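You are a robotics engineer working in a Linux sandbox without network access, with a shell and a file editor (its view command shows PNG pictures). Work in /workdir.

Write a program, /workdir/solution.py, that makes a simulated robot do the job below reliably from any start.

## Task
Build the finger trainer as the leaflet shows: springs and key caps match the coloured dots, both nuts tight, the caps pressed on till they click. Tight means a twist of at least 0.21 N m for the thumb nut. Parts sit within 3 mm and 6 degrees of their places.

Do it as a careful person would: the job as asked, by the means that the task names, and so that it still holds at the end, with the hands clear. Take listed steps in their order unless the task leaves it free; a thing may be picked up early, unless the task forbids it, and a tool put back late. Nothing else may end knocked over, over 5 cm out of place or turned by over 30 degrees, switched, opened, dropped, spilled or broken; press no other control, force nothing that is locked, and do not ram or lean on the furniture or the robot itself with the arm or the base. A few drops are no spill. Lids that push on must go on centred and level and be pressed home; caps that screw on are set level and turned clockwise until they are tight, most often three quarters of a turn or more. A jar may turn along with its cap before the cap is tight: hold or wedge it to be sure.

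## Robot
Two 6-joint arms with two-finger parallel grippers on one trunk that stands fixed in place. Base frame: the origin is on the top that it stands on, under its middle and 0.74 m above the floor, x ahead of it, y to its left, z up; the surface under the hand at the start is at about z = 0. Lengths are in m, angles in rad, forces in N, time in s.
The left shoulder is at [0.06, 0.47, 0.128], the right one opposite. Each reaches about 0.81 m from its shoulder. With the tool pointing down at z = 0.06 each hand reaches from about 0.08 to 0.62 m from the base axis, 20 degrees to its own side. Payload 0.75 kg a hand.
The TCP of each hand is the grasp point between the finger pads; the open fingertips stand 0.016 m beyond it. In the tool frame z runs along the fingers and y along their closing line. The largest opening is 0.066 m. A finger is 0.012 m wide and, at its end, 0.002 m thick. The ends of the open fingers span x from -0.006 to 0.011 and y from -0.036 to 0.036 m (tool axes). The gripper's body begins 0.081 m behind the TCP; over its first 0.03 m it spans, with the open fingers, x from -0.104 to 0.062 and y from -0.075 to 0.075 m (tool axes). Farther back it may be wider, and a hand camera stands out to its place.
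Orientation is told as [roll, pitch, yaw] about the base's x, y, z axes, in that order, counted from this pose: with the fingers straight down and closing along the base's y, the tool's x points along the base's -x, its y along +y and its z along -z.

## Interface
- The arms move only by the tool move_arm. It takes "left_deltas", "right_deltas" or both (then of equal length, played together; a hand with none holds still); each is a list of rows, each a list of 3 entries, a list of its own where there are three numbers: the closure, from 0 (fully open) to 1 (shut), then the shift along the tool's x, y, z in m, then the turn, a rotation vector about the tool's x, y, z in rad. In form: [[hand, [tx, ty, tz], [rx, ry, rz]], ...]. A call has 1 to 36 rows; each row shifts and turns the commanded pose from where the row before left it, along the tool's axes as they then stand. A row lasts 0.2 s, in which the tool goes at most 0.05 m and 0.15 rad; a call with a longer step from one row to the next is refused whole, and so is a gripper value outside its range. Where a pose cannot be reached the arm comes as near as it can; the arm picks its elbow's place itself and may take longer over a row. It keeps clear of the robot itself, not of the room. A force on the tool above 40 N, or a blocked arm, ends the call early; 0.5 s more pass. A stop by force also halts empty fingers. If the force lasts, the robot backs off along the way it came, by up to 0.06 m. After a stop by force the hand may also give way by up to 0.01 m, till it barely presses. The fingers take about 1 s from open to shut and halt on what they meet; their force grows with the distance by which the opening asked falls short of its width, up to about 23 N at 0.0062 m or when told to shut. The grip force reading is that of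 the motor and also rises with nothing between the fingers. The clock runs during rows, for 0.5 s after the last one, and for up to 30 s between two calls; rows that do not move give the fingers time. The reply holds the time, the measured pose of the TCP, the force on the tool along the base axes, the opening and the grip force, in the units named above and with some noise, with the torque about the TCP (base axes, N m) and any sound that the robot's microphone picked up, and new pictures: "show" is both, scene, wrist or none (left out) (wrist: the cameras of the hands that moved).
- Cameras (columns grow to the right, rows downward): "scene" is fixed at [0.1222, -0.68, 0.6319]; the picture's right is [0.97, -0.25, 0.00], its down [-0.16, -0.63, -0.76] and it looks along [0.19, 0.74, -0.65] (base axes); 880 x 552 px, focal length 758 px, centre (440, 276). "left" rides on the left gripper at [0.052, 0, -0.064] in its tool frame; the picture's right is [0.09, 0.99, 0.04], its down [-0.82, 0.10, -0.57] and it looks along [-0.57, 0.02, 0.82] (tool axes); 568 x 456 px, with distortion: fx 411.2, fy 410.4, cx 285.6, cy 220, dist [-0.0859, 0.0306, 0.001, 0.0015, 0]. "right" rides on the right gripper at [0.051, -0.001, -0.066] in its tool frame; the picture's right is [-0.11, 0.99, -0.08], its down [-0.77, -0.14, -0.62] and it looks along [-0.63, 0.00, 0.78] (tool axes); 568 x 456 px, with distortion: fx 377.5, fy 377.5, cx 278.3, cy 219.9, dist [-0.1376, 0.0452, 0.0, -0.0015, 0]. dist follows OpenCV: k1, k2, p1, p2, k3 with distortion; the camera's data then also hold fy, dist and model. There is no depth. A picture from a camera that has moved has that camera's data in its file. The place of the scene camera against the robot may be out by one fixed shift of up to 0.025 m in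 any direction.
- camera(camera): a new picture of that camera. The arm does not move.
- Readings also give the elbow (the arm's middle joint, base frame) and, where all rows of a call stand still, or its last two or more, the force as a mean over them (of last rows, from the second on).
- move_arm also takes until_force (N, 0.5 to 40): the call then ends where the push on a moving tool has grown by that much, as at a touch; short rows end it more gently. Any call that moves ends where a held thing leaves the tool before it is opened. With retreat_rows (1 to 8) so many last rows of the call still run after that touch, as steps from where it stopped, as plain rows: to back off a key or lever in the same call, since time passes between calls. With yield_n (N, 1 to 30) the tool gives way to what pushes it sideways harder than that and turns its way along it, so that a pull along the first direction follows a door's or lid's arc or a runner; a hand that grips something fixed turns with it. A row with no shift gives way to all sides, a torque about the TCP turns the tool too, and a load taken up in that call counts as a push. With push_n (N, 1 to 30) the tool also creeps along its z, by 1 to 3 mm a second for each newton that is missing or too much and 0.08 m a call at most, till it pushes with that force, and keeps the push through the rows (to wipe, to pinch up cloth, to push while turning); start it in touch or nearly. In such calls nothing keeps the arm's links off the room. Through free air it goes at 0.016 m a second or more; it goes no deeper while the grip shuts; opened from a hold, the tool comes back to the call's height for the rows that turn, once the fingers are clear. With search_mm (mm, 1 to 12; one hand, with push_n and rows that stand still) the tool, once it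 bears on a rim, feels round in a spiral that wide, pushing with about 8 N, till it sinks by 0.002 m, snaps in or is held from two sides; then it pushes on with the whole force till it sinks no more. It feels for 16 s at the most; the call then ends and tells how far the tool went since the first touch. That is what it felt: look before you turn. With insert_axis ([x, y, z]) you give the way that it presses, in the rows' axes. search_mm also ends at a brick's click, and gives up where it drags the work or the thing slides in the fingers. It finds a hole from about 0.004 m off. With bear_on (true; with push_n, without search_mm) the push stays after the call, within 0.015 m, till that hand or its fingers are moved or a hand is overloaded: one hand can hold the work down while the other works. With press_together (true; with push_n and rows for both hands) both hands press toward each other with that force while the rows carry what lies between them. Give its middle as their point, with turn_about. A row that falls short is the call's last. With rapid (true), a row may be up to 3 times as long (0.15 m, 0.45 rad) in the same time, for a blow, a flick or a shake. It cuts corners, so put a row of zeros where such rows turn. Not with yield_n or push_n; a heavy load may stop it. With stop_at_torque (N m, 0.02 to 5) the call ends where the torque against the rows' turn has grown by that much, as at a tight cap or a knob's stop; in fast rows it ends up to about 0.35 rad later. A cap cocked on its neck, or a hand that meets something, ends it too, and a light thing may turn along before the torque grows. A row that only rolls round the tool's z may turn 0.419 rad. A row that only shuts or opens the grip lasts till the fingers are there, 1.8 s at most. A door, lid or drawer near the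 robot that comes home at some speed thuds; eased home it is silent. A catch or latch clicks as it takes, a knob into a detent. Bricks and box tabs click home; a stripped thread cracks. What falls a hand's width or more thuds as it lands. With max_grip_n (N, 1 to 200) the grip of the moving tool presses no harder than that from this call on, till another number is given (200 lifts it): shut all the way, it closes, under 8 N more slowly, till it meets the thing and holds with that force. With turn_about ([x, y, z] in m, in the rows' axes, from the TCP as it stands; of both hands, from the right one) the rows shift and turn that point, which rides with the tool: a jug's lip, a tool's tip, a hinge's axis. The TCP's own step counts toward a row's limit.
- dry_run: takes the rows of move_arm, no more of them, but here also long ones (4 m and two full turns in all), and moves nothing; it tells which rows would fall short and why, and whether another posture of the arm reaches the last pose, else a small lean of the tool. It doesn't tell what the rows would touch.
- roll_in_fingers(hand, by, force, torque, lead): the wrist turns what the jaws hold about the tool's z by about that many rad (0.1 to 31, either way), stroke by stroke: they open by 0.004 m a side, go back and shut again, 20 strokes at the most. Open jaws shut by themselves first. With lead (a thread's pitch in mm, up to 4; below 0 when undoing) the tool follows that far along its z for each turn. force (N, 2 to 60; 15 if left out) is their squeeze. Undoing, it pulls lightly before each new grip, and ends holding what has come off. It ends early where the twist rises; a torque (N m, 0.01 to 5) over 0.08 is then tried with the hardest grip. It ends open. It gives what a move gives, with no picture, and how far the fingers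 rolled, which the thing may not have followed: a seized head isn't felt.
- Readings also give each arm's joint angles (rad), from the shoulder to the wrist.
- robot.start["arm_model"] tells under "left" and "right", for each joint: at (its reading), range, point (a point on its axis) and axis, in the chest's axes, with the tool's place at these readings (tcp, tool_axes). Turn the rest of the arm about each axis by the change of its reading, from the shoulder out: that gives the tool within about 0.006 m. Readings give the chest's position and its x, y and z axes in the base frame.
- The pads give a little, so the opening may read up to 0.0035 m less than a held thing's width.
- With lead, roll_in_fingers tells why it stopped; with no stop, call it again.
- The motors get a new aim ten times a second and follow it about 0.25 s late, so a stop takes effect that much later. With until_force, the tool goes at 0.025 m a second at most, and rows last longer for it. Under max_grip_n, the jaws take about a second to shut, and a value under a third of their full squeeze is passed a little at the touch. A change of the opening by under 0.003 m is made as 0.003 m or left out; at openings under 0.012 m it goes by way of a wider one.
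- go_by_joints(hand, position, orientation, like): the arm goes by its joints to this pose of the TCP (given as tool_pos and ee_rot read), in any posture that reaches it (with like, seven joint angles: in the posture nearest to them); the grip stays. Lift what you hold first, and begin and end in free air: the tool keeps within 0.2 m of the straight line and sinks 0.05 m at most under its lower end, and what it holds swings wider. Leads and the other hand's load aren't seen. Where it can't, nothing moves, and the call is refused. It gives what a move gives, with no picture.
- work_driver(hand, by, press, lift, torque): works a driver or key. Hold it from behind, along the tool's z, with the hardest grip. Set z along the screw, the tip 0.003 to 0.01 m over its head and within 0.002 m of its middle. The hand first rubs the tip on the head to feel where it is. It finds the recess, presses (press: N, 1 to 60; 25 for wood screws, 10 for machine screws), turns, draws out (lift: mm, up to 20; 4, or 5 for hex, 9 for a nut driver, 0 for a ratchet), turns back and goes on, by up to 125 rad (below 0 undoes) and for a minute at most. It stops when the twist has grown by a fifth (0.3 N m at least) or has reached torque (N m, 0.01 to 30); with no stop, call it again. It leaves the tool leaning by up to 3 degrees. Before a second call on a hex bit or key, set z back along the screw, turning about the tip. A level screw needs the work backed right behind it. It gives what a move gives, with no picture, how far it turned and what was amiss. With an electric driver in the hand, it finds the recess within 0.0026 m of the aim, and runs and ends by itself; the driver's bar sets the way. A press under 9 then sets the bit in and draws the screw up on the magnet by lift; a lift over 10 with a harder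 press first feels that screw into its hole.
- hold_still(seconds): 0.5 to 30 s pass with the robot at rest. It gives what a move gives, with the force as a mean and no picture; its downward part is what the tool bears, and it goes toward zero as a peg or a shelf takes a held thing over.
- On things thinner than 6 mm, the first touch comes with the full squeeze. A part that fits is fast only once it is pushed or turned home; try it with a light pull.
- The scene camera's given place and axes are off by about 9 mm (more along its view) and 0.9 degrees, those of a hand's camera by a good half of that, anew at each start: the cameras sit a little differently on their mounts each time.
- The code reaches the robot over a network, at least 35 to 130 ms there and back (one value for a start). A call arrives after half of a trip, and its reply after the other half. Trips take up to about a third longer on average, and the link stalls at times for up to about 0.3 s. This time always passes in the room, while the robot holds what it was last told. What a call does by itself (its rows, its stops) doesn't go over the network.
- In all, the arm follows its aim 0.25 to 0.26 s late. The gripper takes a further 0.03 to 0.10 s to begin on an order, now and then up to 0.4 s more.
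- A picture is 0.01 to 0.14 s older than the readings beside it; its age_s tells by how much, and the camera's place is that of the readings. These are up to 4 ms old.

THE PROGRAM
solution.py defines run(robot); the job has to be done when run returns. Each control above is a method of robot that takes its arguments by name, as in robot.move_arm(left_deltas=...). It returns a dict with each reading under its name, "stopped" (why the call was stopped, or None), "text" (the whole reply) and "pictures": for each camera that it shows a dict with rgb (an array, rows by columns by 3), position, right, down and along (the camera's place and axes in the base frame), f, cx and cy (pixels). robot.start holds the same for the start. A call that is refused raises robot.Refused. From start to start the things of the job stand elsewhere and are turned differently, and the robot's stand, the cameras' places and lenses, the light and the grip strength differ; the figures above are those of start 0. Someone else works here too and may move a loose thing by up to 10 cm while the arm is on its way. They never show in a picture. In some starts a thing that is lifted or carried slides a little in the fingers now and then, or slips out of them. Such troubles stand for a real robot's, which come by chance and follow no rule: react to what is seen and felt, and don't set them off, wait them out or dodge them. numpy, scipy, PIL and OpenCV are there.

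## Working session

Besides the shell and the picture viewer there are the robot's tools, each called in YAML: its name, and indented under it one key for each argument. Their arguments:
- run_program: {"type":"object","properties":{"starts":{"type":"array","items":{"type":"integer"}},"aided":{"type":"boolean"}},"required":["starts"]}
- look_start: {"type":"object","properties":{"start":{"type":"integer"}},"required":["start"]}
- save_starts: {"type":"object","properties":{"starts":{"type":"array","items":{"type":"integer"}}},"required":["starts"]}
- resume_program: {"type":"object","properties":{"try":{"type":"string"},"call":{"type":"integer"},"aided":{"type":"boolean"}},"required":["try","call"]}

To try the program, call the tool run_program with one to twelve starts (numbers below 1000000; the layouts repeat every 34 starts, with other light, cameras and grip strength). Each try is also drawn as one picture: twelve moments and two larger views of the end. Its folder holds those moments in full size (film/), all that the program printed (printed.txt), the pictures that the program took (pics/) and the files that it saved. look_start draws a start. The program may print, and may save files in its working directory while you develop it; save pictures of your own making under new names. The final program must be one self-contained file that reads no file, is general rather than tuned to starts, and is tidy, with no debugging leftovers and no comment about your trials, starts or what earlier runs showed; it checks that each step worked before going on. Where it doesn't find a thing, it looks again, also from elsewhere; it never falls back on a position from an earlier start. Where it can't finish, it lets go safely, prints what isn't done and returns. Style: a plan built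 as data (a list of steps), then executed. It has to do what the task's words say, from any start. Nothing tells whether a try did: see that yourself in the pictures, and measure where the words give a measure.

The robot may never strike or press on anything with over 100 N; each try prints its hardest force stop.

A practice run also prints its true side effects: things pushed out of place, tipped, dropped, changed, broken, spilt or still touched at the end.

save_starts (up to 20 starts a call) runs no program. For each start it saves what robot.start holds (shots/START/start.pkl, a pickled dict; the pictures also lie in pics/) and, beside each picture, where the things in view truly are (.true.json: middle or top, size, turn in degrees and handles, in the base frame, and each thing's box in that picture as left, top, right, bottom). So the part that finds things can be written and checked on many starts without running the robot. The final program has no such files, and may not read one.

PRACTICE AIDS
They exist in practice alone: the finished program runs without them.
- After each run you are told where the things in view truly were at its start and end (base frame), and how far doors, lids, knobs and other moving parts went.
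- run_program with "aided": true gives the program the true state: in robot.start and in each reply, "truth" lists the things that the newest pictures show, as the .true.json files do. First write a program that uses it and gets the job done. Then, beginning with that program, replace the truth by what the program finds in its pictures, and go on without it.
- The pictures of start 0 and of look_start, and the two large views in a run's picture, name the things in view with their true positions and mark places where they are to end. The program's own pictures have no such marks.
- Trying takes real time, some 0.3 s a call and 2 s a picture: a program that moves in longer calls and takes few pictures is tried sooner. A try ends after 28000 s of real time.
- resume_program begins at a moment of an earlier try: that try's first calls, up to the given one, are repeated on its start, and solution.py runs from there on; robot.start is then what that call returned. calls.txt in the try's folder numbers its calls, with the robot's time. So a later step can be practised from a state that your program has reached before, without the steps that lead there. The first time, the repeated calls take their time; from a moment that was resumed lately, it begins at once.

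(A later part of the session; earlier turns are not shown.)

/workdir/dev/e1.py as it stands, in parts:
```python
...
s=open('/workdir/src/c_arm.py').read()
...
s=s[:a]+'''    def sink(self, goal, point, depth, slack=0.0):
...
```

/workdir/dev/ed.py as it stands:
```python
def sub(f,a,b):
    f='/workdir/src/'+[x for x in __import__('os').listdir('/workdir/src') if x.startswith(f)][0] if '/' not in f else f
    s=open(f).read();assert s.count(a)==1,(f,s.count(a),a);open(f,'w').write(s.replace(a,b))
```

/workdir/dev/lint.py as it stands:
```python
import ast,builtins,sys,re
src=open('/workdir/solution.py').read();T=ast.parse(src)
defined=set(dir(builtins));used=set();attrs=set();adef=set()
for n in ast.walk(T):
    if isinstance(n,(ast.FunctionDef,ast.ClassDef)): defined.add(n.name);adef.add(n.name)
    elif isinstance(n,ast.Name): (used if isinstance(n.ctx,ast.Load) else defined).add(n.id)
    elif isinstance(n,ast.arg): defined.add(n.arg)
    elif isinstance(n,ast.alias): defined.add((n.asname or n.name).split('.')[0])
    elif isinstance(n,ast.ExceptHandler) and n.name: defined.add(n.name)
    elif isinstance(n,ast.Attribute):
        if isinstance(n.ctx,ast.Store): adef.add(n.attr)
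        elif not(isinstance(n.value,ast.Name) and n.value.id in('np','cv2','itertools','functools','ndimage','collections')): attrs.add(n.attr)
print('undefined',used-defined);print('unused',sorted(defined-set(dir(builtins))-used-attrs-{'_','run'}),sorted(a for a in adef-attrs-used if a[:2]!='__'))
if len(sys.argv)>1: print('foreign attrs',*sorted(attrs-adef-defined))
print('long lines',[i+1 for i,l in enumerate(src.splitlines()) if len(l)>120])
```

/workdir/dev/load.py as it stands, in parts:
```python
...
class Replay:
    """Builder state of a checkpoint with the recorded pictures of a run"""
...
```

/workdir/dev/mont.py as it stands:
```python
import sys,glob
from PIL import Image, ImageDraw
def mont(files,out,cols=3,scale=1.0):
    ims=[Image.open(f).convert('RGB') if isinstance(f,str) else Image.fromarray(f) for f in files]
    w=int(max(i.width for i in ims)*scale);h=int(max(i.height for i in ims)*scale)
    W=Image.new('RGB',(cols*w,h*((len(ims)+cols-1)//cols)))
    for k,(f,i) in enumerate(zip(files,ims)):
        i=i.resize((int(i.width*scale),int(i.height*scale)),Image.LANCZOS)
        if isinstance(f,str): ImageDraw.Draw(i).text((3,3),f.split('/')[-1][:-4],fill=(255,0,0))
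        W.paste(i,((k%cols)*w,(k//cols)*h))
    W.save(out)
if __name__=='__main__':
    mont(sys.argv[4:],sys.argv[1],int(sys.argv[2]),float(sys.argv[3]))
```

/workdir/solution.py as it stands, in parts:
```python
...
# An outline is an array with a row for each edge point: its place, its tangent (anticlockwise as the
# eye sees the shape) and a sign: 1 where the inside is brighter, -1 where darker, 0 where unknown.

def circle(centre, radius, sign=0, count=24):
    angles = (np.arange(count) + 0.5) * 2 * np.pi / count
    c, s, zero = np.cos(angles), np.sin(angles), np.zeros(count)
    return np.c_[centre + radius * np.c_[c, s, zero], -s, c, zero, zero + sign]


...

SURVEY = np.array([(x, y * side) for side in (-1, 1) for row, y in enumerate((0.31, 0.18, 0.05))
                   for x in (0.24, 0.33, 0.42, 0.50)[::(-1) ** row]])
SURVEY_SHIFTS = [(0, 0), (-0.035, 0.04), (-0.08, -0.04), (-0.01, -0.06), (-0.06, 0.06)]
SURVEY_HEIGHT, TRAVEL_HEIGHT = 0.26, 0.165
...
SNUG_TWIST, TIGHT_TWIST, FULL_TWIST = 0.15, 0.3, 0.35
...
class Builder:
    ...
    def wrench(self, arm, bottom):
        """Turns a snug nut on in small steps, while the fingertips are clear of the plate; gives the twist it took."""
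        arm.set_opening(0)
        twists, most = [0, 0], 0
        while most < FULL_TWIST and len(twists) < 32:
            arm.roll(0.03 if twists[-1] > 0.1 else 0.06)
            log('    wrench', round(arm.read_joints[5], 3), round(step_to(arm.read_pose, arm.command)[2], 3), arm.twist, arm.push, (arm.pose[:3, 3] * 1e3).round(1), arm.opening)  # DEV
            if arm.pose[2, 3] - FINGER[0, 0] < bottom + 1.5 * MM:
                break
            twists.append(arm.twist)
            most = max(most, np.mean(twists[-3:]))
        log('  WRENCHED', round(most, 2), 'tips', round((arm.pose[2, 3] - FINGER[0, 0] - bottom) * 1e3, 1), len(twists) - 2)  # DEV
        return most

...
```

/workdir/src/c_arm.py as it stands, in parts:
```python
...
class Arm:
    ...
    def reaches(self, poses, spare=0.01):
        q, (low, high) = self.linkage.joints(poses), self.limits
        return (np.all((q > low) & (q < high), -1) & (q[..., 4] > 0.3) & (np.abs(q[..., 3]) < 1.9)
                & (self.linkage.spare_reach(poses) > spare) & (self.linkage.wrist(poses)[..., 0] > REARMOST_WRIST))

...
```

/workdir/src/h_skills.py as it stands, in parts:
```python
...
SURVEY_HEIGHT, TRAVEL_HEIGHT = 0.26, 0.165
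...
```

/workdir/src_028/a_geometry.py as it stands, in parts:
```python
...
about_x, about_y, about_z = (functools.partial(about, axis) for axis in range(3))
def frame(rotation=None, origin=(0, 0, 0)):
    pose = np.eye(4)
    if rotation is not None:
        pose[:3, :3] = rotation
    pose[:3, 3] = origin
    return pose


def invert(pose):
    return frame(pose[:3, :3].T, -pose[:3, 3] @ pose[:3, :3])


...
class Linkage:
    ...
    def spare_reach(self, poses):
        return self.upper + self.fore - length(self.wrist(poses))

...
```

```bash
cd /workdir && cat > dev/t61.py <<'E'
exec(open('/workdir/dev/load.py').read())
r=Replay('038_start109','038_start109/ck51.pkl')
b=r.b
for arm in b.arms:
    print(arm.name)
    for y in (0.31,0.33,0.35,0.37,0.39,0.41):
        row=[]
        for x in (0.16,0.18,0.205,0.23,0.24,0.33,0.5):
            cam=frame(about_z(0.1*arm.side-np.pi/2)@about_x(np.pi),(x,y*arm.side,b.world.table+SURVEY_HEIGHT))
            t=cam@invert(arm.mount)
            row.append((bool(arm.reaches(t)),round(float(arm.linkage.spare_reach(t)),2)))
        print(y,row)
E
python dev/t61.py; grep -n -A34 "WRENCHED" runs/038_start108/printed.txt | grep -c wrench; grep "wrench\|WRENCHED" runs/038_start108/printed.txt | cut -c1-110 | head -70
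```

```text
left
0.31 [(True, 0.33), (True, 0.33), (True, 0.33), (True, 0.32), (True, 0.32), (True, 0.29), (True, 0.18)]
0.33 [(True, 0.34), (True, 0.34), (True, 0.34), (True, 0.34), (True, 0.33), (True, 0.3), (True, 0.19)]
0.35 [(True, 0.35), (True, 0.35), (True, 0.35), (True, 0.35), (True, 0.34), (True, 0.31), (True, 0.2)]
0.37 [(True, 0.36), (True, 0.36), (True, 0.36), (True, 0.36), (True, 0.35), (True, 0.32), (True, 0.2)]
0.39 [(True, 0.37), (True, 0.37), (True, 0.37), (True, 0.37), (True, 0.36), (True, 0.33), (True, 0.21)]
0.41 [(True, 0.38), (True, 0.38), (True, 0.38), (True, 0.37), (True, 0.37), (True, 0.33), (True, 0.21)]
right
0.31 [(True, 0.33), (True, 0.33), (True, 0.33), (True, 0.33), (True, 0.33), (True, 0.29), (True, 0.18)]
0.33 [(True, 0.35), (True, 0.35), (True, 0.35), (True, 0.34), (True, 0.34), (True, 0.3), (True, 0.19)]
0.35 [(True, 0.36), (True, 0.36), (True, 0.36), (True, 0.35), (True, 0.35), (True, 0.31), (True, 0.2)]
0.37 [(True, 0.37), (True, 0.37), (True, 0.37), (True, 0.36), (True, 0.36), (True, 0.32), (True, 0.2)]
0.39 [(True, 0.38), (True, 0.38), (True, 0.38), (True, 0.37), (True, 0.37), (True, 0.33), (True, 0.21)]
0.41 [(True, 0.39), (True, 0.39), (True, 0.39), (True, 0.38), (True, 0.38), (True, 0.34), (True, 0.21)]
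0
```

```bash
cd /workdir && python - <<'E'
import json,glob,collections
top=collections.defaultdict(list)
for f in glob.glob('shots/*/pics/*scene.true.json')+glob.glob('shots/*/*scene.true.json'):
    d=json.load(open(f))
    L=d if isinstance(d,list) else d.get('things',d)
    for t in L:
        m=t.get('middle') or t.get('top'); s=t.get('size')
        if m and s: top[t['name']].append((m[2]+(s[2]/2 if 'middle' in t else 0),m[0],m[1]))
import numpy as np
for k,v in top.items():
    v=np.array(v)
    if v[:,0].max()>0.06: print(k,len(v),v.min(0).round(3),v.max(0).round(3))
E
grep -c . runs/038_start108/printed.txt; ls runs/038_start108 | grep -v ck; dev/lg 038_start108 0 3000 | grep "wrench\|WRENCHED" | cut -c1-110 | head -70
```

```text
2
calls.txt
film
film.png
ims.pkl
log.txt
pics
printed.txt
rec.pkl
solution.py
[648 935] wrench -2.81 0.023 0.26 0.4 [305.4 176.1 79.8] 0.0252
[649 936] wrench -2.78 0.022 0.28 -0.4 [305.5 176.2 79.8] 0.0252
[650 937] wrench -2.759 0.03 0.32 1.4 [305.5 176.3 79.7] 0.0255
[651 938] wrench -2.716 0.018 0.25 1.7 [305.6 176.4 79.8] 0.0255
[652 938] wrench -2.696 0.028 0.27 0.3 [305.6 176.5 79.8] 0.0257
[653 939] wrench -2.66 0.023 0.27 1.2 [305.7 176.6 79.8] 0.0257
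[654 940] wrench -2.625 0.018 0.27 2.5 [305.8 176.7 79.8] 0.026
[655 940] wrench -2.595 0.018 0.24 1.7 [305.9 176.8 79.8] 0.026
[656 941] wrench -2.572 0.022 0.25 0.3 [305.9 176.9 79.8] 0.026
[657 942] wrench -2.54 0.021 0.26 0.9 [306 177 79.6] 0.026
[658 943] wrench -2.508 0.019 0.17 1.7 [306.1 177.1 79.6] 0.026
[659 944] wrench -2.477 0.018 0.2 0.9 [306.2 177.1 79.6] 0.026
[660 944] wrench -2.444 0.015 0.16 1.2 [306.3 177.3 79.6] 0.026
[661 945] wrench -2.407 0.009 0.14 0.6 [306.5 177.3 79.6] 0.026
[662 946] wrench -2.383 0.014 0.12 2.2 [306.5 177.4 79.6] 0.026
[663 947] wrench -2.346 0.007 0.1 0.6 [306.7 177.5 79.8] 0.0257
[664 948] wrench -2.285 0.006 0.07 1.5 [306.9 177.5 79.8] 0.0255
[665 948] wrench -2.225 0.005 0.0 0.9 [307.1 177.6 79.8] 0.025
[666 949] wrench -2.157 0.0 -0.01 -0.7 [307.6 178.1 79.6] 0.0244
[667 950] wrench -2.115 0.02 0.25 -0.3 [307.8 178.3 79.6] 0.0242
[668 951] wrench -2.098 0.032 0.32 3.5 [307.9 178.1 79.6] 0.0242
[669 952] wrench -2.063 0.029 0.36 -0.4 [308 178.3 79.6] 0.0242
[670 952] wrench -2.042 0.037 0.42 1.6 [308.1 178.2 79.6] 0.0242
[670 952] WRENCHED 0.37 tips 4.3 23
[794 1143] wrench -2.809 0.019 0.29 3.6 [323.9 -36.5 80.5] 0.0247
[795 1144] wrench -2.781 0.022 0.28 1.0 [323.9 -36.5 80.4] 0.0247
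[796 1145] wrench -2.756 0.027 0.28 2.0 [323.8 -36.6 80.4] 0.0247
[797 1145] wrench -2.724 0.025 0.37 1.8 [323.7 -36.6 80.4] 0.025
[798 1146] wrench -2.69 0.023 0.34 0.2 [323.6 -36.6 80.4] 0.0252
[799 1147] wrench -2.665 0.028 0.32 5.0 [323.7 -36.5 80.3] 0.0252
[800 1148] wrench -2.631 0.024 0.33 2.7 [323.8 -36.5 80.2] 0.0255
[801 1148] wrench -2.606 0.029 0.32 -0.1 [323.9 -36.4 80.2] 0.0255
[802 1149] wrench -2.575 0.026 0.36 6.3 [324.2 -36.3 80.1] 0.0255
[803 1150] wrench -2.545 0.026 0.28 0.2 [324.3 -36.3 80.1] 0.0257
[804 1151] wrench -2.509 0.022 0.28 3.5 [324.4 -36.1 80.1] 0.0257
[805 1152] wrench -2.486 0.027 0.34 1.6 [324.5 -36.1 80.1] 0.026
[806 1152] wrench -2.447 0.019 0.26 -0.1 [324.7 -36.1 80.1] 0.026
[807 1153] wrench -2.425 0.026 0.32 4.9 [324.7 -36.2 80.1] 0.026
[808 1154] wrench -2.371 -0.0 0.0 3.4 [325.3 -36.5 80.1] 0.0255
[809 1154] wrench -2.315 0.006 0.02 -0.1 [325.8 -36.9 80.1] 0.0252
[810 1155] wrench -2.256 0.003 0.02 2.8 [326.7 -37.4 80 ] 0.0247
[811 1156] wrench -2.205 0.011 0.1 2.5 [327.1 -37.7 80 ] 0.0242
[812 1157] wrench -2.145 0.011 0.13 4.9 [327.6 -37.9 79.5] 0.0239
[813 1158] wrench -2.118 0.014 0.22 1.0 [327.4 -38.1 79.5] 0.0239
[814 1158] wrench -2.089 0.014 0.23 5.1 [327.6 -38.2 79.4] 0.0239
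[815 1159] wrench -2.057 0.012 0.2 7.9 [327.9 -38.4 79.2] 0.0239
[816 1160] wrench -2.028 0.013 0.25 4.5 [327.7 -38.5 79.1] 0.0239
[817 1160] wrench -1.994 0.008 0.18 9.1 [327.9 -38.7 79 ] 0.0239
[818 1161] wrench -1.962 0.005 0.08 8.0 [328.5 -39.2 79.1] 0.0234
[819 1162] wrench -1.902 0.004 0.02 6.0 [328.9 -39.6 78.9] 0.0231
[820 1163] wrench -1.826 -0.017 -0.14 0.9 [331.1 -41.6 78.6] 0.0208
[821 1164] wrench -1.772 -0.013 0.08 -0.4 [333.8 -44.8 78.6] 0.0086
[889 1291] wrench -2.784 -0.003 -0.09 0.0 [314.4 -40.5 79.9] 0.0247
[890 1292] wrench -2.738 0.014 0.15 6.3 [314.3 -40.4 79.8] 0.0244
[891 1292] wrench -2.715 0.02 0.29 6.1 [314.3 -40.4 79.8] 0.0244
[892 1293] wrench -2.696 0.031 0.39 4.7 [314.2 -40.3 79.7] 0.0244
[893 1294] wrench -2.66 0.028 0.35 -0.9 [314 -40.3 79.7] 0.0247
[894 1295] wrench -2.629 0.028 0.32 2.9 [313.9 -40.2 79.7] 0.0247
[894 1295] WRENCHED 0.35 tips 4.4 6
```

```bash
cd /workdir && find shots -name '*scene.true.json' | wc -l; f=$(find shots -name '*scene.true.json' | head -1); head -c 900 $f
```

```text
37
{"time_s": 0.0, "things": [{"name": "trainer base", "centre": [0.278, 0.004, 0.051], "size": [0.264, 0.116, 0.081], "yaw": -93.0, "tilt": 0, "foot_top_z": [0.01, 0.091], "box": [273, 316, 522, 458]}, {"name": "black spring", "centre": [0.298, 0.169, 0.026], "size": [0.019, 0.019, 0.032], "yaw": -63.0, "tilt": 0, "foot_top_z": [0.01, 0.042], "box": [288, 351, 306, 377]}, {"name": "plunger", "centre": [0.498, 0.218, 0.033], "size": [0.023, 0.023, 0.045], "yaw": -30.0, "tilt": 0, "foot_top_z": [0.01, 0.056], "box": [370, 305, 386, 337]}, {"name": "blue spring", "centre": [0.336, -0.231, 0.026], "size": [0.019, 0.019, 0.032], "yaw": -140.0, "tilt": 0, "foot_top_z": [0.01, 0.042], "box": [615, 413, 638, 452]}, {"name": "plunger", "centre": [0.528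, 0.063, 0.024], "size": [0.023, 0.023, 0.045], "yaw": -92.0, "tilt": 80, "foot_top_z": [0.007, 0.041], "box": [467, 331, 490, 349]}, {"name": "green
```

```bash
cd /workdir && python - <<'E'
import json,glob,collections,numpy as np
top=collections.defaultdict(list)
for f in glob.glob('shots/**/*.true.json',recursive=True):
    for t in json.load(open(f))['things']:
        if 'foot_top_z' in t and 'centre' in t: top[t['name']].append((t['foot_top_z'][1],*t['centre'][:2]))
for k,v in top.items():
    v=np.array(v);print(k,len(v),v.min(0).round(3),v.max(0).round(3))
E
```

```text
trainer base 111 [ 0.073  0.242 -0.132] [0.091 0.318 0.084]
black spring 111 [ 0.011  0.243 -0.334] [0.042 0.379 0.345]
plunger 552 [ 0.023  0.402 -0.25 ] [0.059 0.549 0.305]
blue spring 111 [ 0.016  0.218 -0.338] [0.042 0.406 0.306]
green spring 111 [ 0.02   0.246 -0.294] [0.042 0.423 0.311]
red spring 111 [ 0.009  0.199 -0.223] [0.042 0.368 0.328]
yellow spring 111 [ 0.009  0.198 -0.219] [0.042 0.413 0.353]
guide plate 111 [ 0.017  0.361 -0.1  ] [0.029 0.416 0.091]
spacer 222 [ 0.016  0.217 -0.328] [0.047 0.445 0.322]
black key cap 108 [ 0.004  0.212 -0.359] [0.025 0.519 0.129]
blue key cap 111 [ 0.004  0.234 -0.346] [0.028 0.496 0.308]
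green key cap 6 [ 0.022  0.307 -0.29 ] [ 0.024  0.49  -0.203]
```

```bash
cd /workdir && cp -r src src_038 && python - <<'E'
exec(open('dev/ed.py').read())
sub('h',"enumerate((0.31, 0.18, 0.05))","enumerate((0.33, 0.19, 0.05))")
sub('h',"[(0, 0), (-0.035, 0.04), (-0.08, -0.04), (-0.01, -0.06), (-0.06, 0.06)]","[(0, 0), (-0.035, 0.035), (-0.08, -0.03), (-0.01, -0.05), (-0.06, 0.05)]")
sub('h',"while most < FULL_TWIST and len(twists) < 32:","while most < FULL_TWIST and sum(twist > TIGHT_TWIST for twist in twists) < 5 and len(twists) < 32:")
sub('b',"0 where unknown.\n\ndef circle(","0 where unknown.\n\n\ndef circle(")
s=open('src/f_world.py').read().rstrip('\n')+'\n\n\n';open('src/f_world.py','w').write(s)
E
./build.sh final && python dev/lint.py; (python -m pycodestyle --max-line-length=120 solution.py 2>&1 || true) | head; sed -n 1,170p solution.py
```

```text
1865 solution.py
undefined set()
unused ['__init__', '__str__', 'audit', 'check_hand', 'click', 'free_hand', 'layer', 'survey', 'tighten', 'withdraw'] ['audit', 'check_hand', 'click', 'free_hand', 'run', 'survey', 'tighten', 'withdraw']
long lines []
python3.13: No module named pycodestyle
"""Builds the finger trainer with two soft arms and their hand cameras.

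Each arm first calibrates itself on the trainer's base. Parts are found by
fitting their outlines to pictures, moved along grasps that are checked against
a model of the table, and looked at again once they are in place.
"""
import collections
import contextlib
import copy
import functools
import itertools
from dataclasses import dataclass, replace

import cv2
import numpy as np
from scipy import ndimage
from scipy.spatial.transform import Rotation

MM = 0.001
DEG = np.pi / 180
UP = np.array([0.0, 0.0, 1.0])


class Trouble(Exception):
    """A step did not work out; the plan decides whether to try it again."""


# ---------------------------------------------------------------- geometry

def turn(vector):
    return cv2.Rodrigues(np.asarray(vector, float))[0]


def about(axis, angles):
    """Rotations about a coordinate axis, for one angle or many."""
    i, j = (axis + 1) % 3, (axis + 2) % 3
    rotation = np.zeros(np.shape(angles) + (3, 3))
    rotation[..., axis, axis] = 1
    rotation[..., i, i] = rotation[..., j, j] = np.cos(angles)
    rotation[..., j, i] = np.sin(angles)
    rotation[..., i, j] = -rotation[..., j, i]
    return rotation


about_x, about_y, about_z = (functools.partial(about, axis) for axis in range(3))


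def frame(rotation=None, origin=(0, 0, 0)):
    pose = np.eye(4)
    if rotation is not None:
        pose[:3, :3] = rotation
    pose[:3, 3] = origin
    return pose


def invert(pose):
    return frame(pose[:3, :3].T, -pose[:3, 3] @ pose[:3, :3])


def apply(pose, points):
    return np.asarray(points, float) @ pose[:3, :3].T + pose[:3, 3]


def shifted(pose, shift):
    return frame(pose[:3, :3], pose[:3, 3] + shift)


def nudged(pose, step):
    """The pose turned by step[:3] and shifted by step[3:], in its own axes."""
    return pose @ frame(turn(step[:3]), step[3:6])


def step_to(pose, goal):
    """The step that nudged() needs to take the pose to the goal."""
    change = invert(pose) @ goal
    return np.r_[Rotation.from_matrix(change[:3, :3]).as_rotvec(), change[:3, 3]]


def length(vectors):
    return np.sqrt(np.sum(np.square(vectors), -1))


def unit(vectors):
    return vectors / (length(vectors)[..., None] + 1e-12)


def beyond(values, slack):
    return values - np.clip(values, -slack, slack)


def angle_between(a, b):
    return np.arccos(np.clip(unit(a) @ unit(b), -1, 1))


def along(axis, origin=(0, 0, 0)):
    """A pose with the given z axis and a level y axis."""
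    return frame(about_z(np.arctan2(axis[1], axis[0])) @ about_y(angle_between(axis, UP)), origin)


def lattice(*ranges):
    return np.stack(np.meshgrid(*ranges, indexing="ij"), -1).astype(float)


def least_misfit(misfits, x, rounds=8):
    """Gauss-Newton steps on misfits that are given in standard deviations; outliers count for less."""
    for _ in range(rounds):
        errors = misfits(x)
        slopes = np.array([misfits(x + step) - errors for step in 1e-4 * np.eye(len(x))]) / 1e-4
        weighted = slopes / np.sqrt(1 + (errors / 3) ** 2)
        x = x - np.linalg.solve(weighted @ slopes.T, weighted @ errors)
    return x


# -------------------------------------------------------------- kinematics

JOINTS = [0, 1, 3, 4, 5, 6]


class Linkage:
    """Closed-form kinematics of one arm, measured off the robot's arm model."""

    def __init__(self, model, chest):
        point, axis = np.array(model["point"]), np.array(model["axis"])
        self.shoulder = point[1] + chest
        self.upper = length(point[3] - point[1])
        self.fore = length(point[5] - point[3])
        self.hand = length(model["tcp"] - point[5])
        self.crook = np.arctan2(np.cross(UP, point[3] - point[1]) @ axis[1], point[3, 2] - point[1, 2]) - model["at"][1]
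        self.low, self.high = np.array(model["range"])[JOINTS].T
        self.tilt = np.eye(3)

    def reseated(self, tilt, shift):
        """The same arm on a mount that is a little out of level and out of place."""
        other = copy.copy(self)
        other.tilt, other.shoulder = turn([*tilt, 0]), self.shoulder + shift
        return other

    def chain(self, q):
        """The tool's pose, and each joint's axis and a point on it."""
        r2 = self.tilt @ about_z(q[0]) @ about_y(q[1] + self.crook)
        r3 = r2 @ about_y(q[2] - self.crook)
        r5 = r3 @ about_z(q[3]) @ about_y(q[4])
        elbow = self.shoulder + self.upper * r2[:, 2]
        wrist = elbow + self.fore * r3[:, 2]
        axes = np.array([self.tilt[:, 2], r2[:, 1], r2[:, 1], r3[:, 2], r5[:, 1], r5[:, 2]])
        points = np.array([self.shoulder, self.shoulder, elbow, wrist, wrist, wrist])
        return frame(r5 @ about_z(q[5]), wrist + self.hand * r5[:, 2]), axes, points

    def pose(self, q):
        return self.chain(q)[0]

    def wrist(self, poses):
        return poses[..., :3, 3] - self.hand * poses[..., :3, 2] - self.shoulder

    def spare_reach(self, poses):
        return self.upper + self.fore - length(self.wrist(poses))

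    def joints(self, poses):
        x, y, z = np.moveaxis(self.wrist(poses) @ self.tilt, -1, 0)
        cosine = (x * x + y * y + z * z - self.upper ** 2 - self.fore ** 2) / (2 * self.upper * self.fore)
        swing, bend = np.arctan2(y, x), np.arccos(np.clip(cosine, -1, 1))
        lift = (np.arctan2(np.hypot(x, y), z)
                - np.arctan2(self.fore * np.sin(bend), self.upper + self.fore * np.cos(bend)))
        rest = about_y(-lift - bend) @ about_z(-swing) @ self.tilt.T @ poses[..., :3, :3]
        return np.stack([swing, lift - self.crook, bend + self.crook,
                         np.arctan2(rest[..., 1, 2], rest[..., 0, 2]), np.arccos(np.clip(rest[..., 2, 2], -1, 1)),
                         np.arctan2(rest[..., 2, 1], -rest[..., 2, 0])], -1)


# ---------------------------------------------------------------- pictures
```

```bash
cd /workdir && sed -n 83,220p src/b_view.py | grep -v '# DEV$'; cat src/d_base.py | grep -v '# DEV$'
```

```text
# An outline is an array with a row for each edge point: its place, its tangent (anticlockwise as the
# eye sees the shape) and a sign: 1 where the inside is brighter, -1 where darker, 0 where unknown.


def circle(centre, radius, sign=0, count=24):
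    angles = (np.arange(count) + 0.5) * 2 * np.pi / count
    c, s, zero = np.cos(angles), np.sin(angles), np.zeros(count)
    return np.c_[centre + radius * np.c_[c, s, zero], -s, c, zero, zero + sign]


def line(start, end, sign=0, count=12):
    start, end = np.asarray(start, float), np.asarray(end, float)
    shares = (np.arange(count)[:, None] + 0.5) / count
    return np.c_[start + shares * (end - start), np.tile(np.r_[unit(end - start), sign], (count, 1))]


def far_side(outline, eye):
    """The points of a level outline at which the wall under it is turned away from the eye."""
    return outline[np.sum(np.cross(outline[:, 3:6], UP) * (eye - outline[:, :3]), 1) < 0]


@dataclass
class Fit:
    """A fitted pose, with the share of the outline that lies on edges: in all, and on its weakest side."""
    pose: np.ndarray
    information: np.ndarray
    support: float
    weakest: float
    points: int

    @property
    def merit(self):
        return (self.support + self.weakest) / 2


def fit_pose(outline_from, guess, spread, views, reaches=(6, 4, 3, 2, 2), hidden=None):
    """Draws a shape's outline onto the edges in the views.

    spread holds the standard deviations of the guess in its own axes (turn, then shift), or a covariance.
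    hidden(points, eye) tells which points lie behind other things.
    """
    spread = np.asarray(spread, float)
    prior = np.diag(spread ** -2) if spread.ndim == 1 else np.linalg.inv(spread)
    pose = guess
    for reach in reaches:
        rows = [np.zeros((0, 8))]
        for view in views:
            outline = outline_from(apply(invert(pose), view.eye))
            outline = outline[view.shows(view.project(apply(pose, outline[:, :3])))]
            if hidden and len(outline):
                outline = outline[~hidden(apply(pose, outline[:, :3]), view.eye)]
            if not len(outline):
                continue
            points = apply(pose, outline[:, :3])
            uv, normals = view.normals(points, outline[:, 3:6] @ pose[:3, :3].T)
            moved = view.project(points[:, None] + 1e-5 * pose[:3, :3].T) - uv[:, None]
            slope = np.sum(moved * normals[:, None], 2) / 1e-5
            rows.append(np.column_stack([np.cross(outline[:, :3], slope), slope,
                                         *view.find_edges(uv, normals, outline[:, 6], reach)]))
        rows = np.concatenate(rows)
        slopes, offsets, clarity = rows[:, :6], rows[:, 6], rows[:, 7]
        step, pull = np.zeros(6), prior @ step_to(pose, guess)
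        for width in np.geomspace(reach / 2, 0.3 + reach / 8, 5):
            weights = clarity / (1 + ((offsets - slopes @ step) / width) ** 2)
            information = slopes.T @ (slopes * weights[:, None])
            step = np.linalg.solve(information + prior, slopes.T @ (weights * offsets) + pull)
        pose = nudged(pose, step)
    hits = clarity / (1 + ((offsets - slopes @ step) / (0.75 * reach)) ** 4)
    ways = unit((slopes[:, 3:] @ pose[:3, :3].T)[:, :2])
    facing = np.maximum(ways @ circle(0, 1, count=12)[:, :2].T, 0) ** 4
    return Fit(pose, information, hits.sum() / (len(hits) + 5), np.min(hits @ facing / (facing.sum(0) + 1)), len(hits))


def variations(pose, pivot, *steps):
    """The pose, moved with the pivot's frame by each combination of steps; a step is one of six axes and its values."""
    moves = [[value * np.eye(6)[axis] for value in values] for axis, values in steps]
    return [nudged(pivot, np.sum(combination, 0)) @ invert(pivot) @ pose for combination in itertools.product(*moves)]


def best_fit(outline_from, guesses, spread, views, hidden=None):
    fits = (fit_pose(outline_from, guess, spread, views, (5, 3, 3), hidden) for guess in guesses)
    return max(fits, key=lambda fit: fit.merit)


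def peaks(score, least, distance):
    """Indices of the local maxima, the highest first."""
    found = np.argwhere((score == ndimage.maximum_filter(score, distance)) & (score > least))
    return found[np.argsort(-score[tuple(found.T)])]


class EdgeField:
    """For level slices through a box: how well the views agree on a level edge, and which way it runs."""
    CELL = np.array([1.25, 1.25, 3.0]) * MM

    def __init__(self, views, low, high):
        self.views, self.low = views, np.asarray(low)
        xs, ys, zs = (np.arange(*span) for span in zip(low, high, self.CELL))
        total = np.zeros((len(zs), len(xs), len(ys), 3), np.float32)
        for view in views:
            uv = view.project(lattice(xs, ys, zs[:1])[:, :, 0])
            gx, gy = np.gradient(cv2.GaussianBlur(view.sample(uv), (0, 0), 0.5), axis=(0, 1))
            xx, xy, yy = (np.sum(product, 2) for product in (gx * gx, gx * gy, gy * gy))
            energy = (xx + yy + cv2.dilate(xx + yy, np.ones((5, 5)))) / 2 + 120
            edges = np.dstack([xx - yy, 2 * xy, energy]) * (view.shows(uv) / energy)[..., None]
            under = ((view.eye - low) / self.CELL)[1::-1]
            for layer, z in zip(total, zs):
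                shrink = (view.eye[2] - z) / (view.eye[2] - zs[0])
                layer += cv2.warpAffine(edges, np.c_[shrink * np.eye(2), (1 - shrink) * under], (len(ys), len(xs)))
        self.edges = np.moveaxis(total[..., :2] / (total[..., 2:] + 0.5), -1, 0).copy()

    def match(self, outline):
        """For each cell, the evidence for an outline that is centred over it; its heights count as they are."""
        cells = np.round((outline[:, :3] - self.low * UP) / self.CELL).astype(int)
        across = 2 * np.arctan2(outline[:, 3], -outline[:, 4])
        ways = np.c_[np.cos(across), np.sin(across)]
        layers, rows, columns = self.edges.shape[1:]
        score = np.zeros((rows, columns), np.float32)
        for (i, j, k), shares in zip(cells, (ways - ways.mean(0)).tolist()):
            target = score[max(-i, 0):rows - i, max(-j, 0):columns - j]
            for edges, share in zip(self.edges[:, np.clip(k, 0, layers - 1)], shares):
                target += share * edges[max(i, 0):rows + i, max(j, 0):columns + j]
        return score / len(outline)

    def search(self, outline_from, poses, count):
        """The likeliest places for a shape that stands like one of the poses, whose x and y are zero."""
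        best, which = np.full(self.edges.shape[2:], -1, np.float32), np.zeros(self.edges.shape[2:], int)
        for index, pose in enumerate(poses):
            outline = outline_from(apply(invert(pose), 100 * UP))
            outline = outline[::len(outline) // 80 + 1]
            score = self.match(np.c_[apply(pose, outline[:, :3]), outline[:, 3:6] @ pose[:3, :3].T])
            which[score > best] = index
            best = np.maximum(best, score)
        return [(best[i, j], shifted(poses[which[i, j]], (self.low + (i, j, 0) * self.CELL) * (1, 1, 0)))
                for i, j in peaks(best, 0.1, 7)[:count]]


# ------------------------------------------------- the base and calibration

# The kit's drawing, at scale 1, in the base's frame: x along the dots, y toward the pegs, z up from its top.
DOTS = np.array([[32 * i, -12, 0] for i in range(-2, 3)]) * MM
PEGS = np.array([[-64, 11, 0], [-32, 26, 0], [0, 32, 0], [32, 28, 0], [64, 18, 0]]) * MM
STUDS = np.array([[-108, 22, 0], [108, 22, 0]]) * MM
PEG_HEIGHT, STUD_HEIGHT, BASE_THICKNESS = 8.7 * MM, 58.8 * MM, 18.3 * MM
PLATE_SEAT, PALM_REST = np.array([[0, 22, 35], [0, -37.5, 0]]) * MM
BASE_HALF = np.array([124.6, 54.55]) * MM

# How far an arm may be from what it reads: joint offsets, the camera's turn and shift, the mount's tilt and shift.
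ARM_SPREAD = np.r_[np.array([1, 0.7, 1, 2.5, 1.5, 2.5]) * DEG, [0.006] * 3, [5 * MM] * 3, [0.006] * 2, [4 * MM] * 3]

# Lean away from the shoulder, lean to the side and spin of the line of sight (degrees), and its height.
CALIBRATION_LOOKS = [(40, -25, 10, 0.20), (15, -15, 90, 0.23), (-5, 0, 160, 0.21), (25, 10, 125, 0.24),
                     (40, 25, -10, 0.19), (15, 15, -90, 0.21), (20, -15, -125, 0.21), (0, 0, -160, 0.27)]


def base_outline(scale, eye):
    x, y, z, corner = *BASE_HALF, -1.8 * MM, 16 * MM
    rim = [line((corner - x, -y, z), (x - corner, -y, z), count=30), line((x, corner - y, z), (x, y - corner, z)),
           line((x - corner, y, z), (corner - x, y, z), count=30), line((-x, y - corner, z), (-x, corner - y, z))]
    stud_tops = [circle(stud + STUD_HEIGHT * UP, 3.05 * MM) for stud in STUDS]
    outline = np.concatenate([circle(dot, 6.4 * MM, 1) for dot in DOTS]
                             + [circle(peg + PEG_HEIGHT * UP, 4.05 * MM, 1, 16) for peg in PEGS]
                             + [far_side(np.concatenate(rim + stud_tops), eye / scale)])
    outline[:, :3] *= scale
    return outline


def white_rings(view, height):
    """Places on a level plane at which the picture shows a thin bright ring, as around each coloured dot."""
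    cell = 0.7 * MM
    middle = view.eye + view.pose[:3, 2] * (height - view.eye[2]) / view.pose[2, 2]
    plane = middle + lattice(np.arange(-0.22, 0.22, cell), np.arange(-0.22, 0.22, cell), [0])[:, :, 0]
    image = view.sample(view.project(plane), view.pixels.min(2))

    def beside(radius, angle):
        return np.roll(image, np.round(radius * MM / cell * np.r_[np.cos(angle), np.sin(angle)]).astype(int), (0, 1))

    contrast = [np.max([beside(radius, angle) for radius in (4.9, 5.6, 6.3)], 0)
                - np.maximum(beside(2.5, angle), beside(8.8, angle)) for angle in np.arange(12) * np.pi / 6]
    return plane[tuple(peaks(np.sort(contrast, 0)[:4].mean(0), 15, 21)[:30].T)]


def find_base(view, height):
    """The base's pose and scale as one picture shows them if its top is at that height, or None."""
    rings, fits = white_rings(view, height), []
    for first, last in itertools.permutations(rings, 2):
        scale = length(last - first) / length(DOTS[-1] - DOTS[0])
        if 0.75 < scale < 1.3 and length(np.linspace(first, last, 5)[:, None] - rings).min(1).max() < 4 * MM:
            rotation = about_z(np.arctan2(*(last - first)[1::-1]))
            guess = frame(rotation, first - rotation @ DOTS[0] * scale)
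            fit = fit_pose(functools.partial(base_outline, scale), guess, [0.06] * 3 + [0.005] * 3, [view],
                           (8, 8, 6, 6, 4, 3, 2, 2))
            fits.append((fit, scale))
    return max((found for found in fits if found[0].support > 0.55), key=lambda found: found[0].support, default=None)


def calibrate(arms, sightings):
    """Sets the arms' joint offsets and camera mounts so that all sightings agree.

    Gives the base's pose and scale, and the disagreement that remains, in standard deviations.
    """
    _, first, first_scale = sightings[0]
    start = np.r_[first.pose[:2, 3], 0.023, np.arctan2(first.pose[1, 0], first.pose[0, 0]), first_scale, np.zeros(34)]
    spread = np.r_[1, 1, 0.006, 1, 1, ARM_SPREAD, ARM_SPREAD]
    noise = np.diag([0.003] * 3 + [0.0003] * 3) ** 2

    def unpack(x):
        settings = {arm: (own[:6], nudged(arm.given_mount, own[6:12]), arm.given_linkage.reseated(own[12:14], own[14:]))
                    for arm, own in zip(arms, x[5:].reshape(2, -1))}
        return frame(about_z(x[3]), x[:3]), x[4], settings

    def misfits(x):
        base, scale, settings = unpack(x)
        errors = [(x - start) / spread]
        for (view, fit, own_scale), weight in zip(sightings, weights):
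            offsets, mount, linkage = settings[view.arm]
            seen = invert(view.pose) @ fit.pose
            seen[:3, 3] *= scale / own_scale
            errors.append(step_to(base, linkage.pose(view.read_joints + offsets) @ mount @ seen) @ weight)
        return np.concatenate(errors)

    weights = [np.linalg.cholesky(np.linalg.inv(np.linalg.inv(fit.information) + noise)) for _, fit, _ in sightings]
    best = least_misfit(misfits, start)
    base, scale, settings = unpack(best)
    for arm in arms:
        arm.offsets, arm.mount, arm.linkage = settings[arm]
    return base, scale, np.abs(misfits(best)).mean()


def calibrate_on_base(arms):
    """Shows the base to each hand camera from all round; gives its pose and scale, and the views."""
    sightings, base = [], None
    for arm in arms:
        known = [] if base is None else [base[:3, 3]]
        for spot in known + [np.array([x, y, 0.023]) for x in (0.28, 0.38, 0.2) for y in (0, -0.1, 0.1)]:
            view = arm.look(arm.viewpoint(spot, 0.28, 25 * DEG))
            if found := find_base(view, spot[2]):
                sightings.append((view, *found))
                break
        else:
            raise Trouble(f"the {arm.name} camera does not find the base")
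        for outward, sideways, spin, height in CALIBRATION_LOOKS:
            base, _, _ = calibrate(arms, sightings)
            pose = arm.viewpoint(base[:3, 3], height, outward * DEG, -arm.side * sideways * DEG, -arm.side * spin * DEG)
            if not arm.reaches(pose):
                continue
            view = arm.look(pose)
            if found := find_base(view, base[2, 3]):
                sightings.append((view, *found))
        base, scale, disagreement = calibrate(arms, sightings)
        arm.go(arm.home)
        if disagreement > 2 or sum(view.arm is arm for view, _, _ in sightings) < 6:
            raise Trouble(f"the {arm.name} camera's views of the base do not agree")
    return base, scale, [view for view, _, _ in sightings]
```

```bash
cd /workdir && cat src/e_shapes.py src/g_grasps.py | grep -v '# DEV$'; grep -n "log(\|show(\|checkpoint\|open(\|DEV\|truth" solution.py
```

```text
# ------------------------------------------------------------------ shapes

def rectangle(half, z, sign=0, corner=0.0):
    x, y = half
    return np.concatenate([line((corner - x, -y, z), (x - corner, -y, z), sign, 30),
                           line((x, corner - y, z), (x, y - corner, z), sign),
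                           line((x - corner, y, z), (corner - x, y, z), sign, 30),
                           line((-x, y - corner, z), (-x, corner - y, z), sign)])


def outside(*gaps):
    """Signed distance to a shape, from the gaps to it along axes at right angles."""
    return np.sqrt(sum(np.maximum(gap, 0) ** 2 for gap in gaps)) + np.minimum(functools.reduce(np.maximum, gaps), 0)


class Turned:
    """A round part. Its profile lists height and radius from the foot up; holes gives the radius at each end."""

    def __init__(self, profile, holes, scale):
        self.profile = np.array(profile) * scale * MM
        self.holes = np.array(holes) * scale * MM
        self.height, self.radius = self.profile.max(0)
        self.walls = [(z0, z1, r0) for (z0, r0), (z1, r1) in zip(self.profile, self.profile[1:]) if r0 == r1]

    def distance(self, points):
        r, z = length(points[..., :2]), points[..., 2]
        return np.min([outside(r - max(r0, r1), np.maximum(z0 - z, z - z1))
                       for (z0, r0), (z1, r1) in zip(self.profile, self.profile[1:]) if z1 > z0], 0)

    def flanks(self, eye):
        pieces = []
        for (z0, z1, r), side in itertools.product(self.walls, (-1, 1)):
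            if length(eye[:2]) > r + 0.2 * abs(eye[2]):
                spoke = about_z(side * np.arccos(r / length(eye[:2]))) @ unit(eye * (1, 1, 0)) * r
                count = int((z1 - z0) * length(unit(eye)[:2]) / (1.6 * MM))
                pieces.append(line(*[spoke + z0 * UP, spoke + z1 * UP][::side], count=count))
        return pieces

    def outline(self, eye):
        closed = np.r_[[[0, 0]], self.profile, [[self.height, 0]]]
        rise, flare = unit(np.diff(closed, axis=0)).T
        pieces = self.flanks(eye)
        for i, (z, r) in enumerate(self.profile):
            if flare[i] * rise[i + 1] > rise[i] * flare[i + 1]:
                ring = circle(z * UP, r, count=int(r / (0.25 * MM)))
                sight = unit(eye - ring[:, :3])
                radial = np.sum(sight[:, :2] * ring[:, :2], 1) / r
                below, above = (rise[j] * radial - flare[j] * sight[:, 2] > 0 for j in (i, i + 1))
                sharp = rise[i] * rise[i + 1] + flare[i] * flare[i + 1] < 0.1
                pieces.append(ring[below | above if sharp else below ^ above])
        for z, hole, way in zip((0, self.height), self.holes, (-1, 1)):
            if hole and way * unit(eye - z * UP)[2] > 0.25:
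                pieces.append(circle(z * UP, hole, count=int(hole / (0.25 * MM))))
        outline = np.concatenate(pieces)
        return outline[~behind(self.distance, outline[:, :3], eye, self.height)]


class Slab:
    """A flat box, with its origin in the middle of its underside and round holes as x, y and radius."""

    def __init__(self, size, scale, holes=(), corner=0):
        self.half, self.height = np.array(size[:2]) * scale * MM / 2, size[2] * scale * MM
        self.holes, self.corner = np.reshape(holes, (-1, 3)) * scale * MM, corner * scale * MM
        self.radius = length(self.half)

    def distance(self, points):
        return outside(np.abs(points[..., 0]) - self.half[0], np.abs(points[..., 1]) - self.half[1],
                       np.abs(points[..., 2] - self.height / 2) - self.height / 2)

    def outline(self, eye):
        return np.concatenate([rectangle(self.half, self.height, corner=self.corner)]
                              + [circle((x, y, self.height), r) for x, y, r in self.holes])


def behind(distance, points, eye, depth):
    """Which points the eye cannot see, because a solid lies on the first stretch of the way to it."""
    way = points[:, None] + unit(eye - points)[:, None] * np.arange(2 * MM, depth, 2 * MM)[:, None]
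    return distance(way).min(1) < -0.2 * MM


def kit_shapes(scale):
    plate_holes = np.r_[np.c_[PEGS[:, :2] / MM, [6.95] * 5], np.c_[STUDS[:, :2] / MM, [4.45] * 2]] - (0, 22, 0)
    return {
        "spring": Turned([(0, 8), (0.9, 8.9), (28.7, 8.9), (29.6, 8)], (7.1, 7.1), scale),
        "plunger": Turned([(0, 4), (2.2, 5.9), (9.2, 5.9), (9.2, 10.9), (12.4, 10.9), (12.4, 6), (33.5, 6),
                           (35, 4.8), (35, 3.4), (42, 3.4), (43, 2.4)], (0, 0), scale),
        "spacer": Turned([(0, 9), (35, 9)], (4.3, 4.3), scale),
        "nut": Turned([(0, 7.9), (4.2, 7.9), (4.2, 13.2), (14.2, 13.2)], (4.2, 4.2), scale),
        "cap": Turned([(0, 11.9), (13.2, 11.9), (14, 11.2)], (3.6, 0), scale),
        "stud": Turned([(0, 4), (58.8, 4)], (0, 0), scale),
        "peg": Turned([(0, 6), (8.7, 6)], (0, 0), scale),
        "plate": Slab((244, 48, 6), scale, plate_holes),
        "rack": Slab((250, 30, 12), scale, [(50 * i, 0, 6.7) for i in range(-2, 3)]),
        "stick": Slab((8, 64, 12), scale),
        "mat": Slab((540, 300, 10), scale, corner=16),
        "rest": Slab((150, 25, 8), scale),
        "base": Slab((250, 110, 18.3), scale, corner=16),
        "leaflet": Slab((430, 500, 100), 1),
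    }


# ------------------------------------------------------------------ grasps

PAD = np.array([3.3, 0, 9.5]) * MM
GRIP_HEIGHT = {"spring": 22, "plunger": 25, "spacer": 27, "nut": 9.5, "cap": 9, "plate": 2.5}
REVERSIBLE = ("spring", "spacer")
HOVER, SWEEP = 0.045, 2.85
RELAY_COST, MOST_COST = 2.5, 40.0

# Heights over a part's seat (mm): where it meets what it slips onto, and below which it is past the last ledge.
WAY_IN = {"spring": (8.7, 6.5), "plunger": (9.2, 6.5), "spacer": (58.8, 35), "plate": (23.8, 1.7),
          "nut": (9.5, 5.5), "cap": (8, 4.5)}

# These parts fit the studs too closely for aim alone; below these heights (mm) they may feel their way.
FEEL_BELOW = {"spacer": 61, "plate": 9}

# The gripper's rail, camera, housing and wrist, as boxes in the tool's frame.
HAND_BOXES = np.array([[(-23, -78, -100), (23, 78, -74)], [(38, -14, -100), (63, 14, -72)],
                       [(-104, -24, -135), (-23, 24, -92)], [(-40, -35, -235), (40, 35, -100)]]) * MM

# The robot's trunk: where its axis stands, and the room that it takes up at its foot and farther up.
TRUNK_SPOT, TRUNK_HEIGHTS, TRUNK_RADII = (-0.02, 0), (0.07, 0.15), (0.08, 0.03)


@dataclass
class Move:
    """One arm takes a part from its start to a target, with a grasp: the tool's pose in the part's frame."""
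    arm: Arm
    start: np.ndarray
    grasp: np.ndarray
    opening: float
    target: np.ndarray
    cost: float


def grip_width(thing):
    if isinstance(thing.shape, Slab):
        return 2 * thing.shape.half[1]
    return 2 * max(thing.shape.walls, key=lambda wall: wall[1] - wall[0])[2]


@functools.lru_cache(None)
def hand_points(opening):
    points = []
    for side in (-1, 1):
        corners = finger_corners(opening, side)
        for first, last, count in zip(corners, corners[1:], (9, 3, 2)):
            for section in np.linspace(first, last, count, endpoint=False):
                for a, b in zip(section, np.roll(section, 1, 0)):
                    points += list(np.linspace(a, b, int(length(b - a) / (9 * MM)) + 1, endpoint=False))
    for low, high in HAND_BOXES:
        grid = lattice(*(np.linspace(a, b, int((b - a) / (16 * MM)) + 2) for a, b in zip(low, high)))
        points += list(grid[np.any((grid == low) | (grid == high), -1)])
    return np.array(points)


def crowding(world, poses, opening, part):
    """For each tool pose, a cost that grows as the hand comes near anything but the part."""
    local = hand_points(round(opening, 4))
    points = poses[:, None, :3, 3] + np.einsum("nij,pj->npi", poses[:, :3, :3], local)
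    margins = np.minimum(0.1 * (FINGER[0, 0] - local[:, 2]), 10 * MM)
    trunk = length(points[..., :2] - TRUNK_SPOT) - np.interp(points[..., 2], TRUNK_HEIGHTS, TRUNK_RADII)
    gaps = [np.min(gap - margins, 1) + 3 * MM
            for gap in (points[..., 2] - world.table, world.leaflet.distance(points), trunk)]
    ceiling = world.table + 0.13
    rows, columns = np.nonzero(points[..., 2] < ceiling)
    points, margins = points[rows, columns], margins[columns]

    def least(chosen, values):
        result = np.ones(len(poses))
        np.minimum.at(result, rows[chosen], values)
        return result

    for thing in world.solids(part, world.leaflet):
        flat = isinstance(thing.shape, Slab)
        near = np.nonzero(points[:, 2] < thing.middle[2] + (thing.shape.height if flat else thing.size) + 0.025)[0]
        near = near[length(points[near] - thing.middle) < thing.size + 0.025]
        gaps.append(least(near, thing.distance(points[near]) - margins[near]) + (3 * MM if flat else -3 * MM))
    gaps = np.array(gaps)
    cost = np.sum(np.exp(-gaps / (3 * MM)), 0) + 10 * np.clip(1 - gaps[0] / (3 * MM), 0, None)

    # What stands to the sides of the mat is not modelled, so low down the hand keeps out of there if it can.
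    out, tips_out = (np.abs(apply(invert(world.mat.pose), spots)[:, 0]) for spots in (points, poses[rows, :3, 3]))
    intrusion = np.minimum(out - np.maximum(world.mat.shape.half[0], tips_out) - 12 * MM, ceiling - points[:, 2])
    return cost + np.clip(-least(slice(None), -intrusion) / (15 * MM), 0, 4) ** 2


def pose_costs(world, arm, poses, opening, part, at_seat=False):
    """What it costs to work at each tool pose, coming down on it from above; more where the arm has failed."""
    raised = frame(None, max(HOVER, at_seat * (WAY_IN[part.kind][0] + 10) * MM) * UP) @ poses
    costs = np.full(poses.shape[:-2], np.inf)
    able = arm.reaches(poses) & arm.reaches(raised, LEAST_SPARE_REACH) & (poses[..., 2, 2] < -0.15)
    if able.any():
        poses = poses[able]
        q, lean = arm.linkage.joints(poses), angle_between(poses[:, :3, 2], -UP)
        costs[able] = (crowding(world, poses, opening, part) + lean ** 2 + 0.02 * q[:, 5] ** 2 + 0.1 * q[:, 3] ** 2
                       + np.exp(-arm.linkage.spare_reach(poses) / 0.012))
        for apart in (poses - dead_end for dead_end in arm.dead_ends):
            costs[able] += 2 * (length(apart[:, :3, 3]) < 0.09) * np.exp(-2 * np.sum(apart[:, :3, :3] ** 2, (1, 2)))
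    return costs


def spins(part):
    """The turns about its axis that leave a part as it is."""
    angles = np.arange(0, 360, 10) if isinstance(part.shape, Turned) else [0]
    return np.array([frame(about_z(angle * DEG)) for angle in angles])


def grasps_of(world, part, toppled):
    """Grasps that pitch the hand about its closing line; a spin of the part gives the others."""
    pitches = np.r_[-170:-80:15, -80:81:5, 95:171:15] if toppled else np.arange(-40, 41, 10)
    heights = GRIP_HEIGHT[part.kind] + 4.5 * (part.kind == "plunger") * (np.abs(pitches) > 100)  # clear of its collar
    grasps = [frame(about_y(pitch * DEG) @ DOWN, height * world.scale * MM * UP)
              @ frame(None, -PAD - (abs(pitch) > 35) * 2.5 * MM * UP) for pitch, height in zip(pitches, heights)]
    if part.kind == "plate":
        grasps += [frame(about_z(np.pi)) @ grasp for grasp in grasps]
    return np.array(grasps)


def stroke_start(arm, nut):
    """The tool's pose for turning a nut: upright around it, with the wrist wound back."""
    q = arm.linkage.joints(frame(DOWN, nut.pose[:3, 3] + (FINGER[0, 0] + 5.5 * MM) * UP))
    return arm.linkage.pose(np.r_[q[:5], arm.offsets[5] - SWEEP])


def relay_poses(world, part, toppled):
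    """Poses on free spots between the arms, at which a part can change hands or be gripped anew."""
    spots = lattice(np.arange(0.15, 0.45, 0.005), np.arange(-0.25, 0.25, 0.005), [world.mat_top]).reshape(-1, 3)
    inside = -outside(*(np.abs(apply(invert(world.mat.pose), spots)[:, :2]) - world.mat.shape.half).T)
    room = np.min([thing.distance(spots + 8 * MM * UP) for thing in world.solids(part, world.mat)], 0)
    merit = np.minimum(np.minimum(room, np.abs(inside) + 12 * MM), 0.04) - 0.08 * np.abs(spots[:, 1])
    merit += 0.016 * (inside > 0.025)  # parts show best against the mat
    rotations, poses = [np.eye(3)] + lying_turns(part.kind, 60) * int(toppled), []
    for _ in range(3):
        best = merit.argmax()
        floor = world.mat_top if inside[best] > 0 else world.table
        poses += [shifted(resting(part.shape, rotation, floor), spots[best] * (1, 1, 0)) for rotation in rotations]
        merit[length(spots - spots[best]) < 0.12] = -1
    return poses


def next_move(world, arms, part, seat):
    """The first of the moves that bring a part to its seat at the least cost."""
    toppled = part.pose[2, 2] < 0.9
    grasps, turns = grasps_of(world, part, toppled), spins(part)
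    width = grip_width(part)

    def costs_at(pose, room):
        tools = pose @ turns[None] @ grasps[:, None]
        return np.array([pose_costs(world, arm, tools, width + room, part, pose is seat) for arm in arms])

    starts = [part.pose] + [end_for_end(part)] * int(toppled and part.kind in REVERSIBLE)
    ways = list(itertools.product(starts, (12 * MM, 6 * MM)))
    picks = np.array([costs_at(pose, room) + 0.6 * (room < 10 * MM) for pose, room in ways])
    targets, drops = [seat], [costs_at(seat, 7 * MM).min(2)]
    sight = unit(PAD - arms[0].mount[:3, 3])
    drops[0] += 0.8 * (np.abs(grasps[:, 2, :3] @ sight) > np.cos(19 * DEG))  # seen end on, a slide would not show
    if np.min(picks.min((0, 3)) + drops[0]) > picks.min() + RELAY_COST:
        relays = relay_poses(world, part, toppled)
        there = np.array([costs_at(pose, 12 * MM).min(2) for pose in relays])
        onward = np.min(there + drops[0], (1, 2))
        onward = np.minimum(onward, np.min(np.min(there[:, None] + there, (2, 3)) + RELAY_COST + onward, 1))
        onward += [0.7 * (world.mat.distance(pose[:3, 3]) > 0.016) for pose in relays]
        targets += relays
        drops += list(there + RELAY_COST + onward[:, None, None])
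    totals = picks[:, None] + np.array(drops)[..., None]
    way, target, arm, grasp, spin = np.unravel_index(totals.argmin(), totals.shape)
    pose, room = ways[way]
    return Move(arms[arm], pose @ turns[spin], grasps[grasp], width + room, targets[target], totals.min())


985:    shades = [np.log(view.sample(uv).sum(2) + 30) for view, uv in zip(views, uvs)]
```

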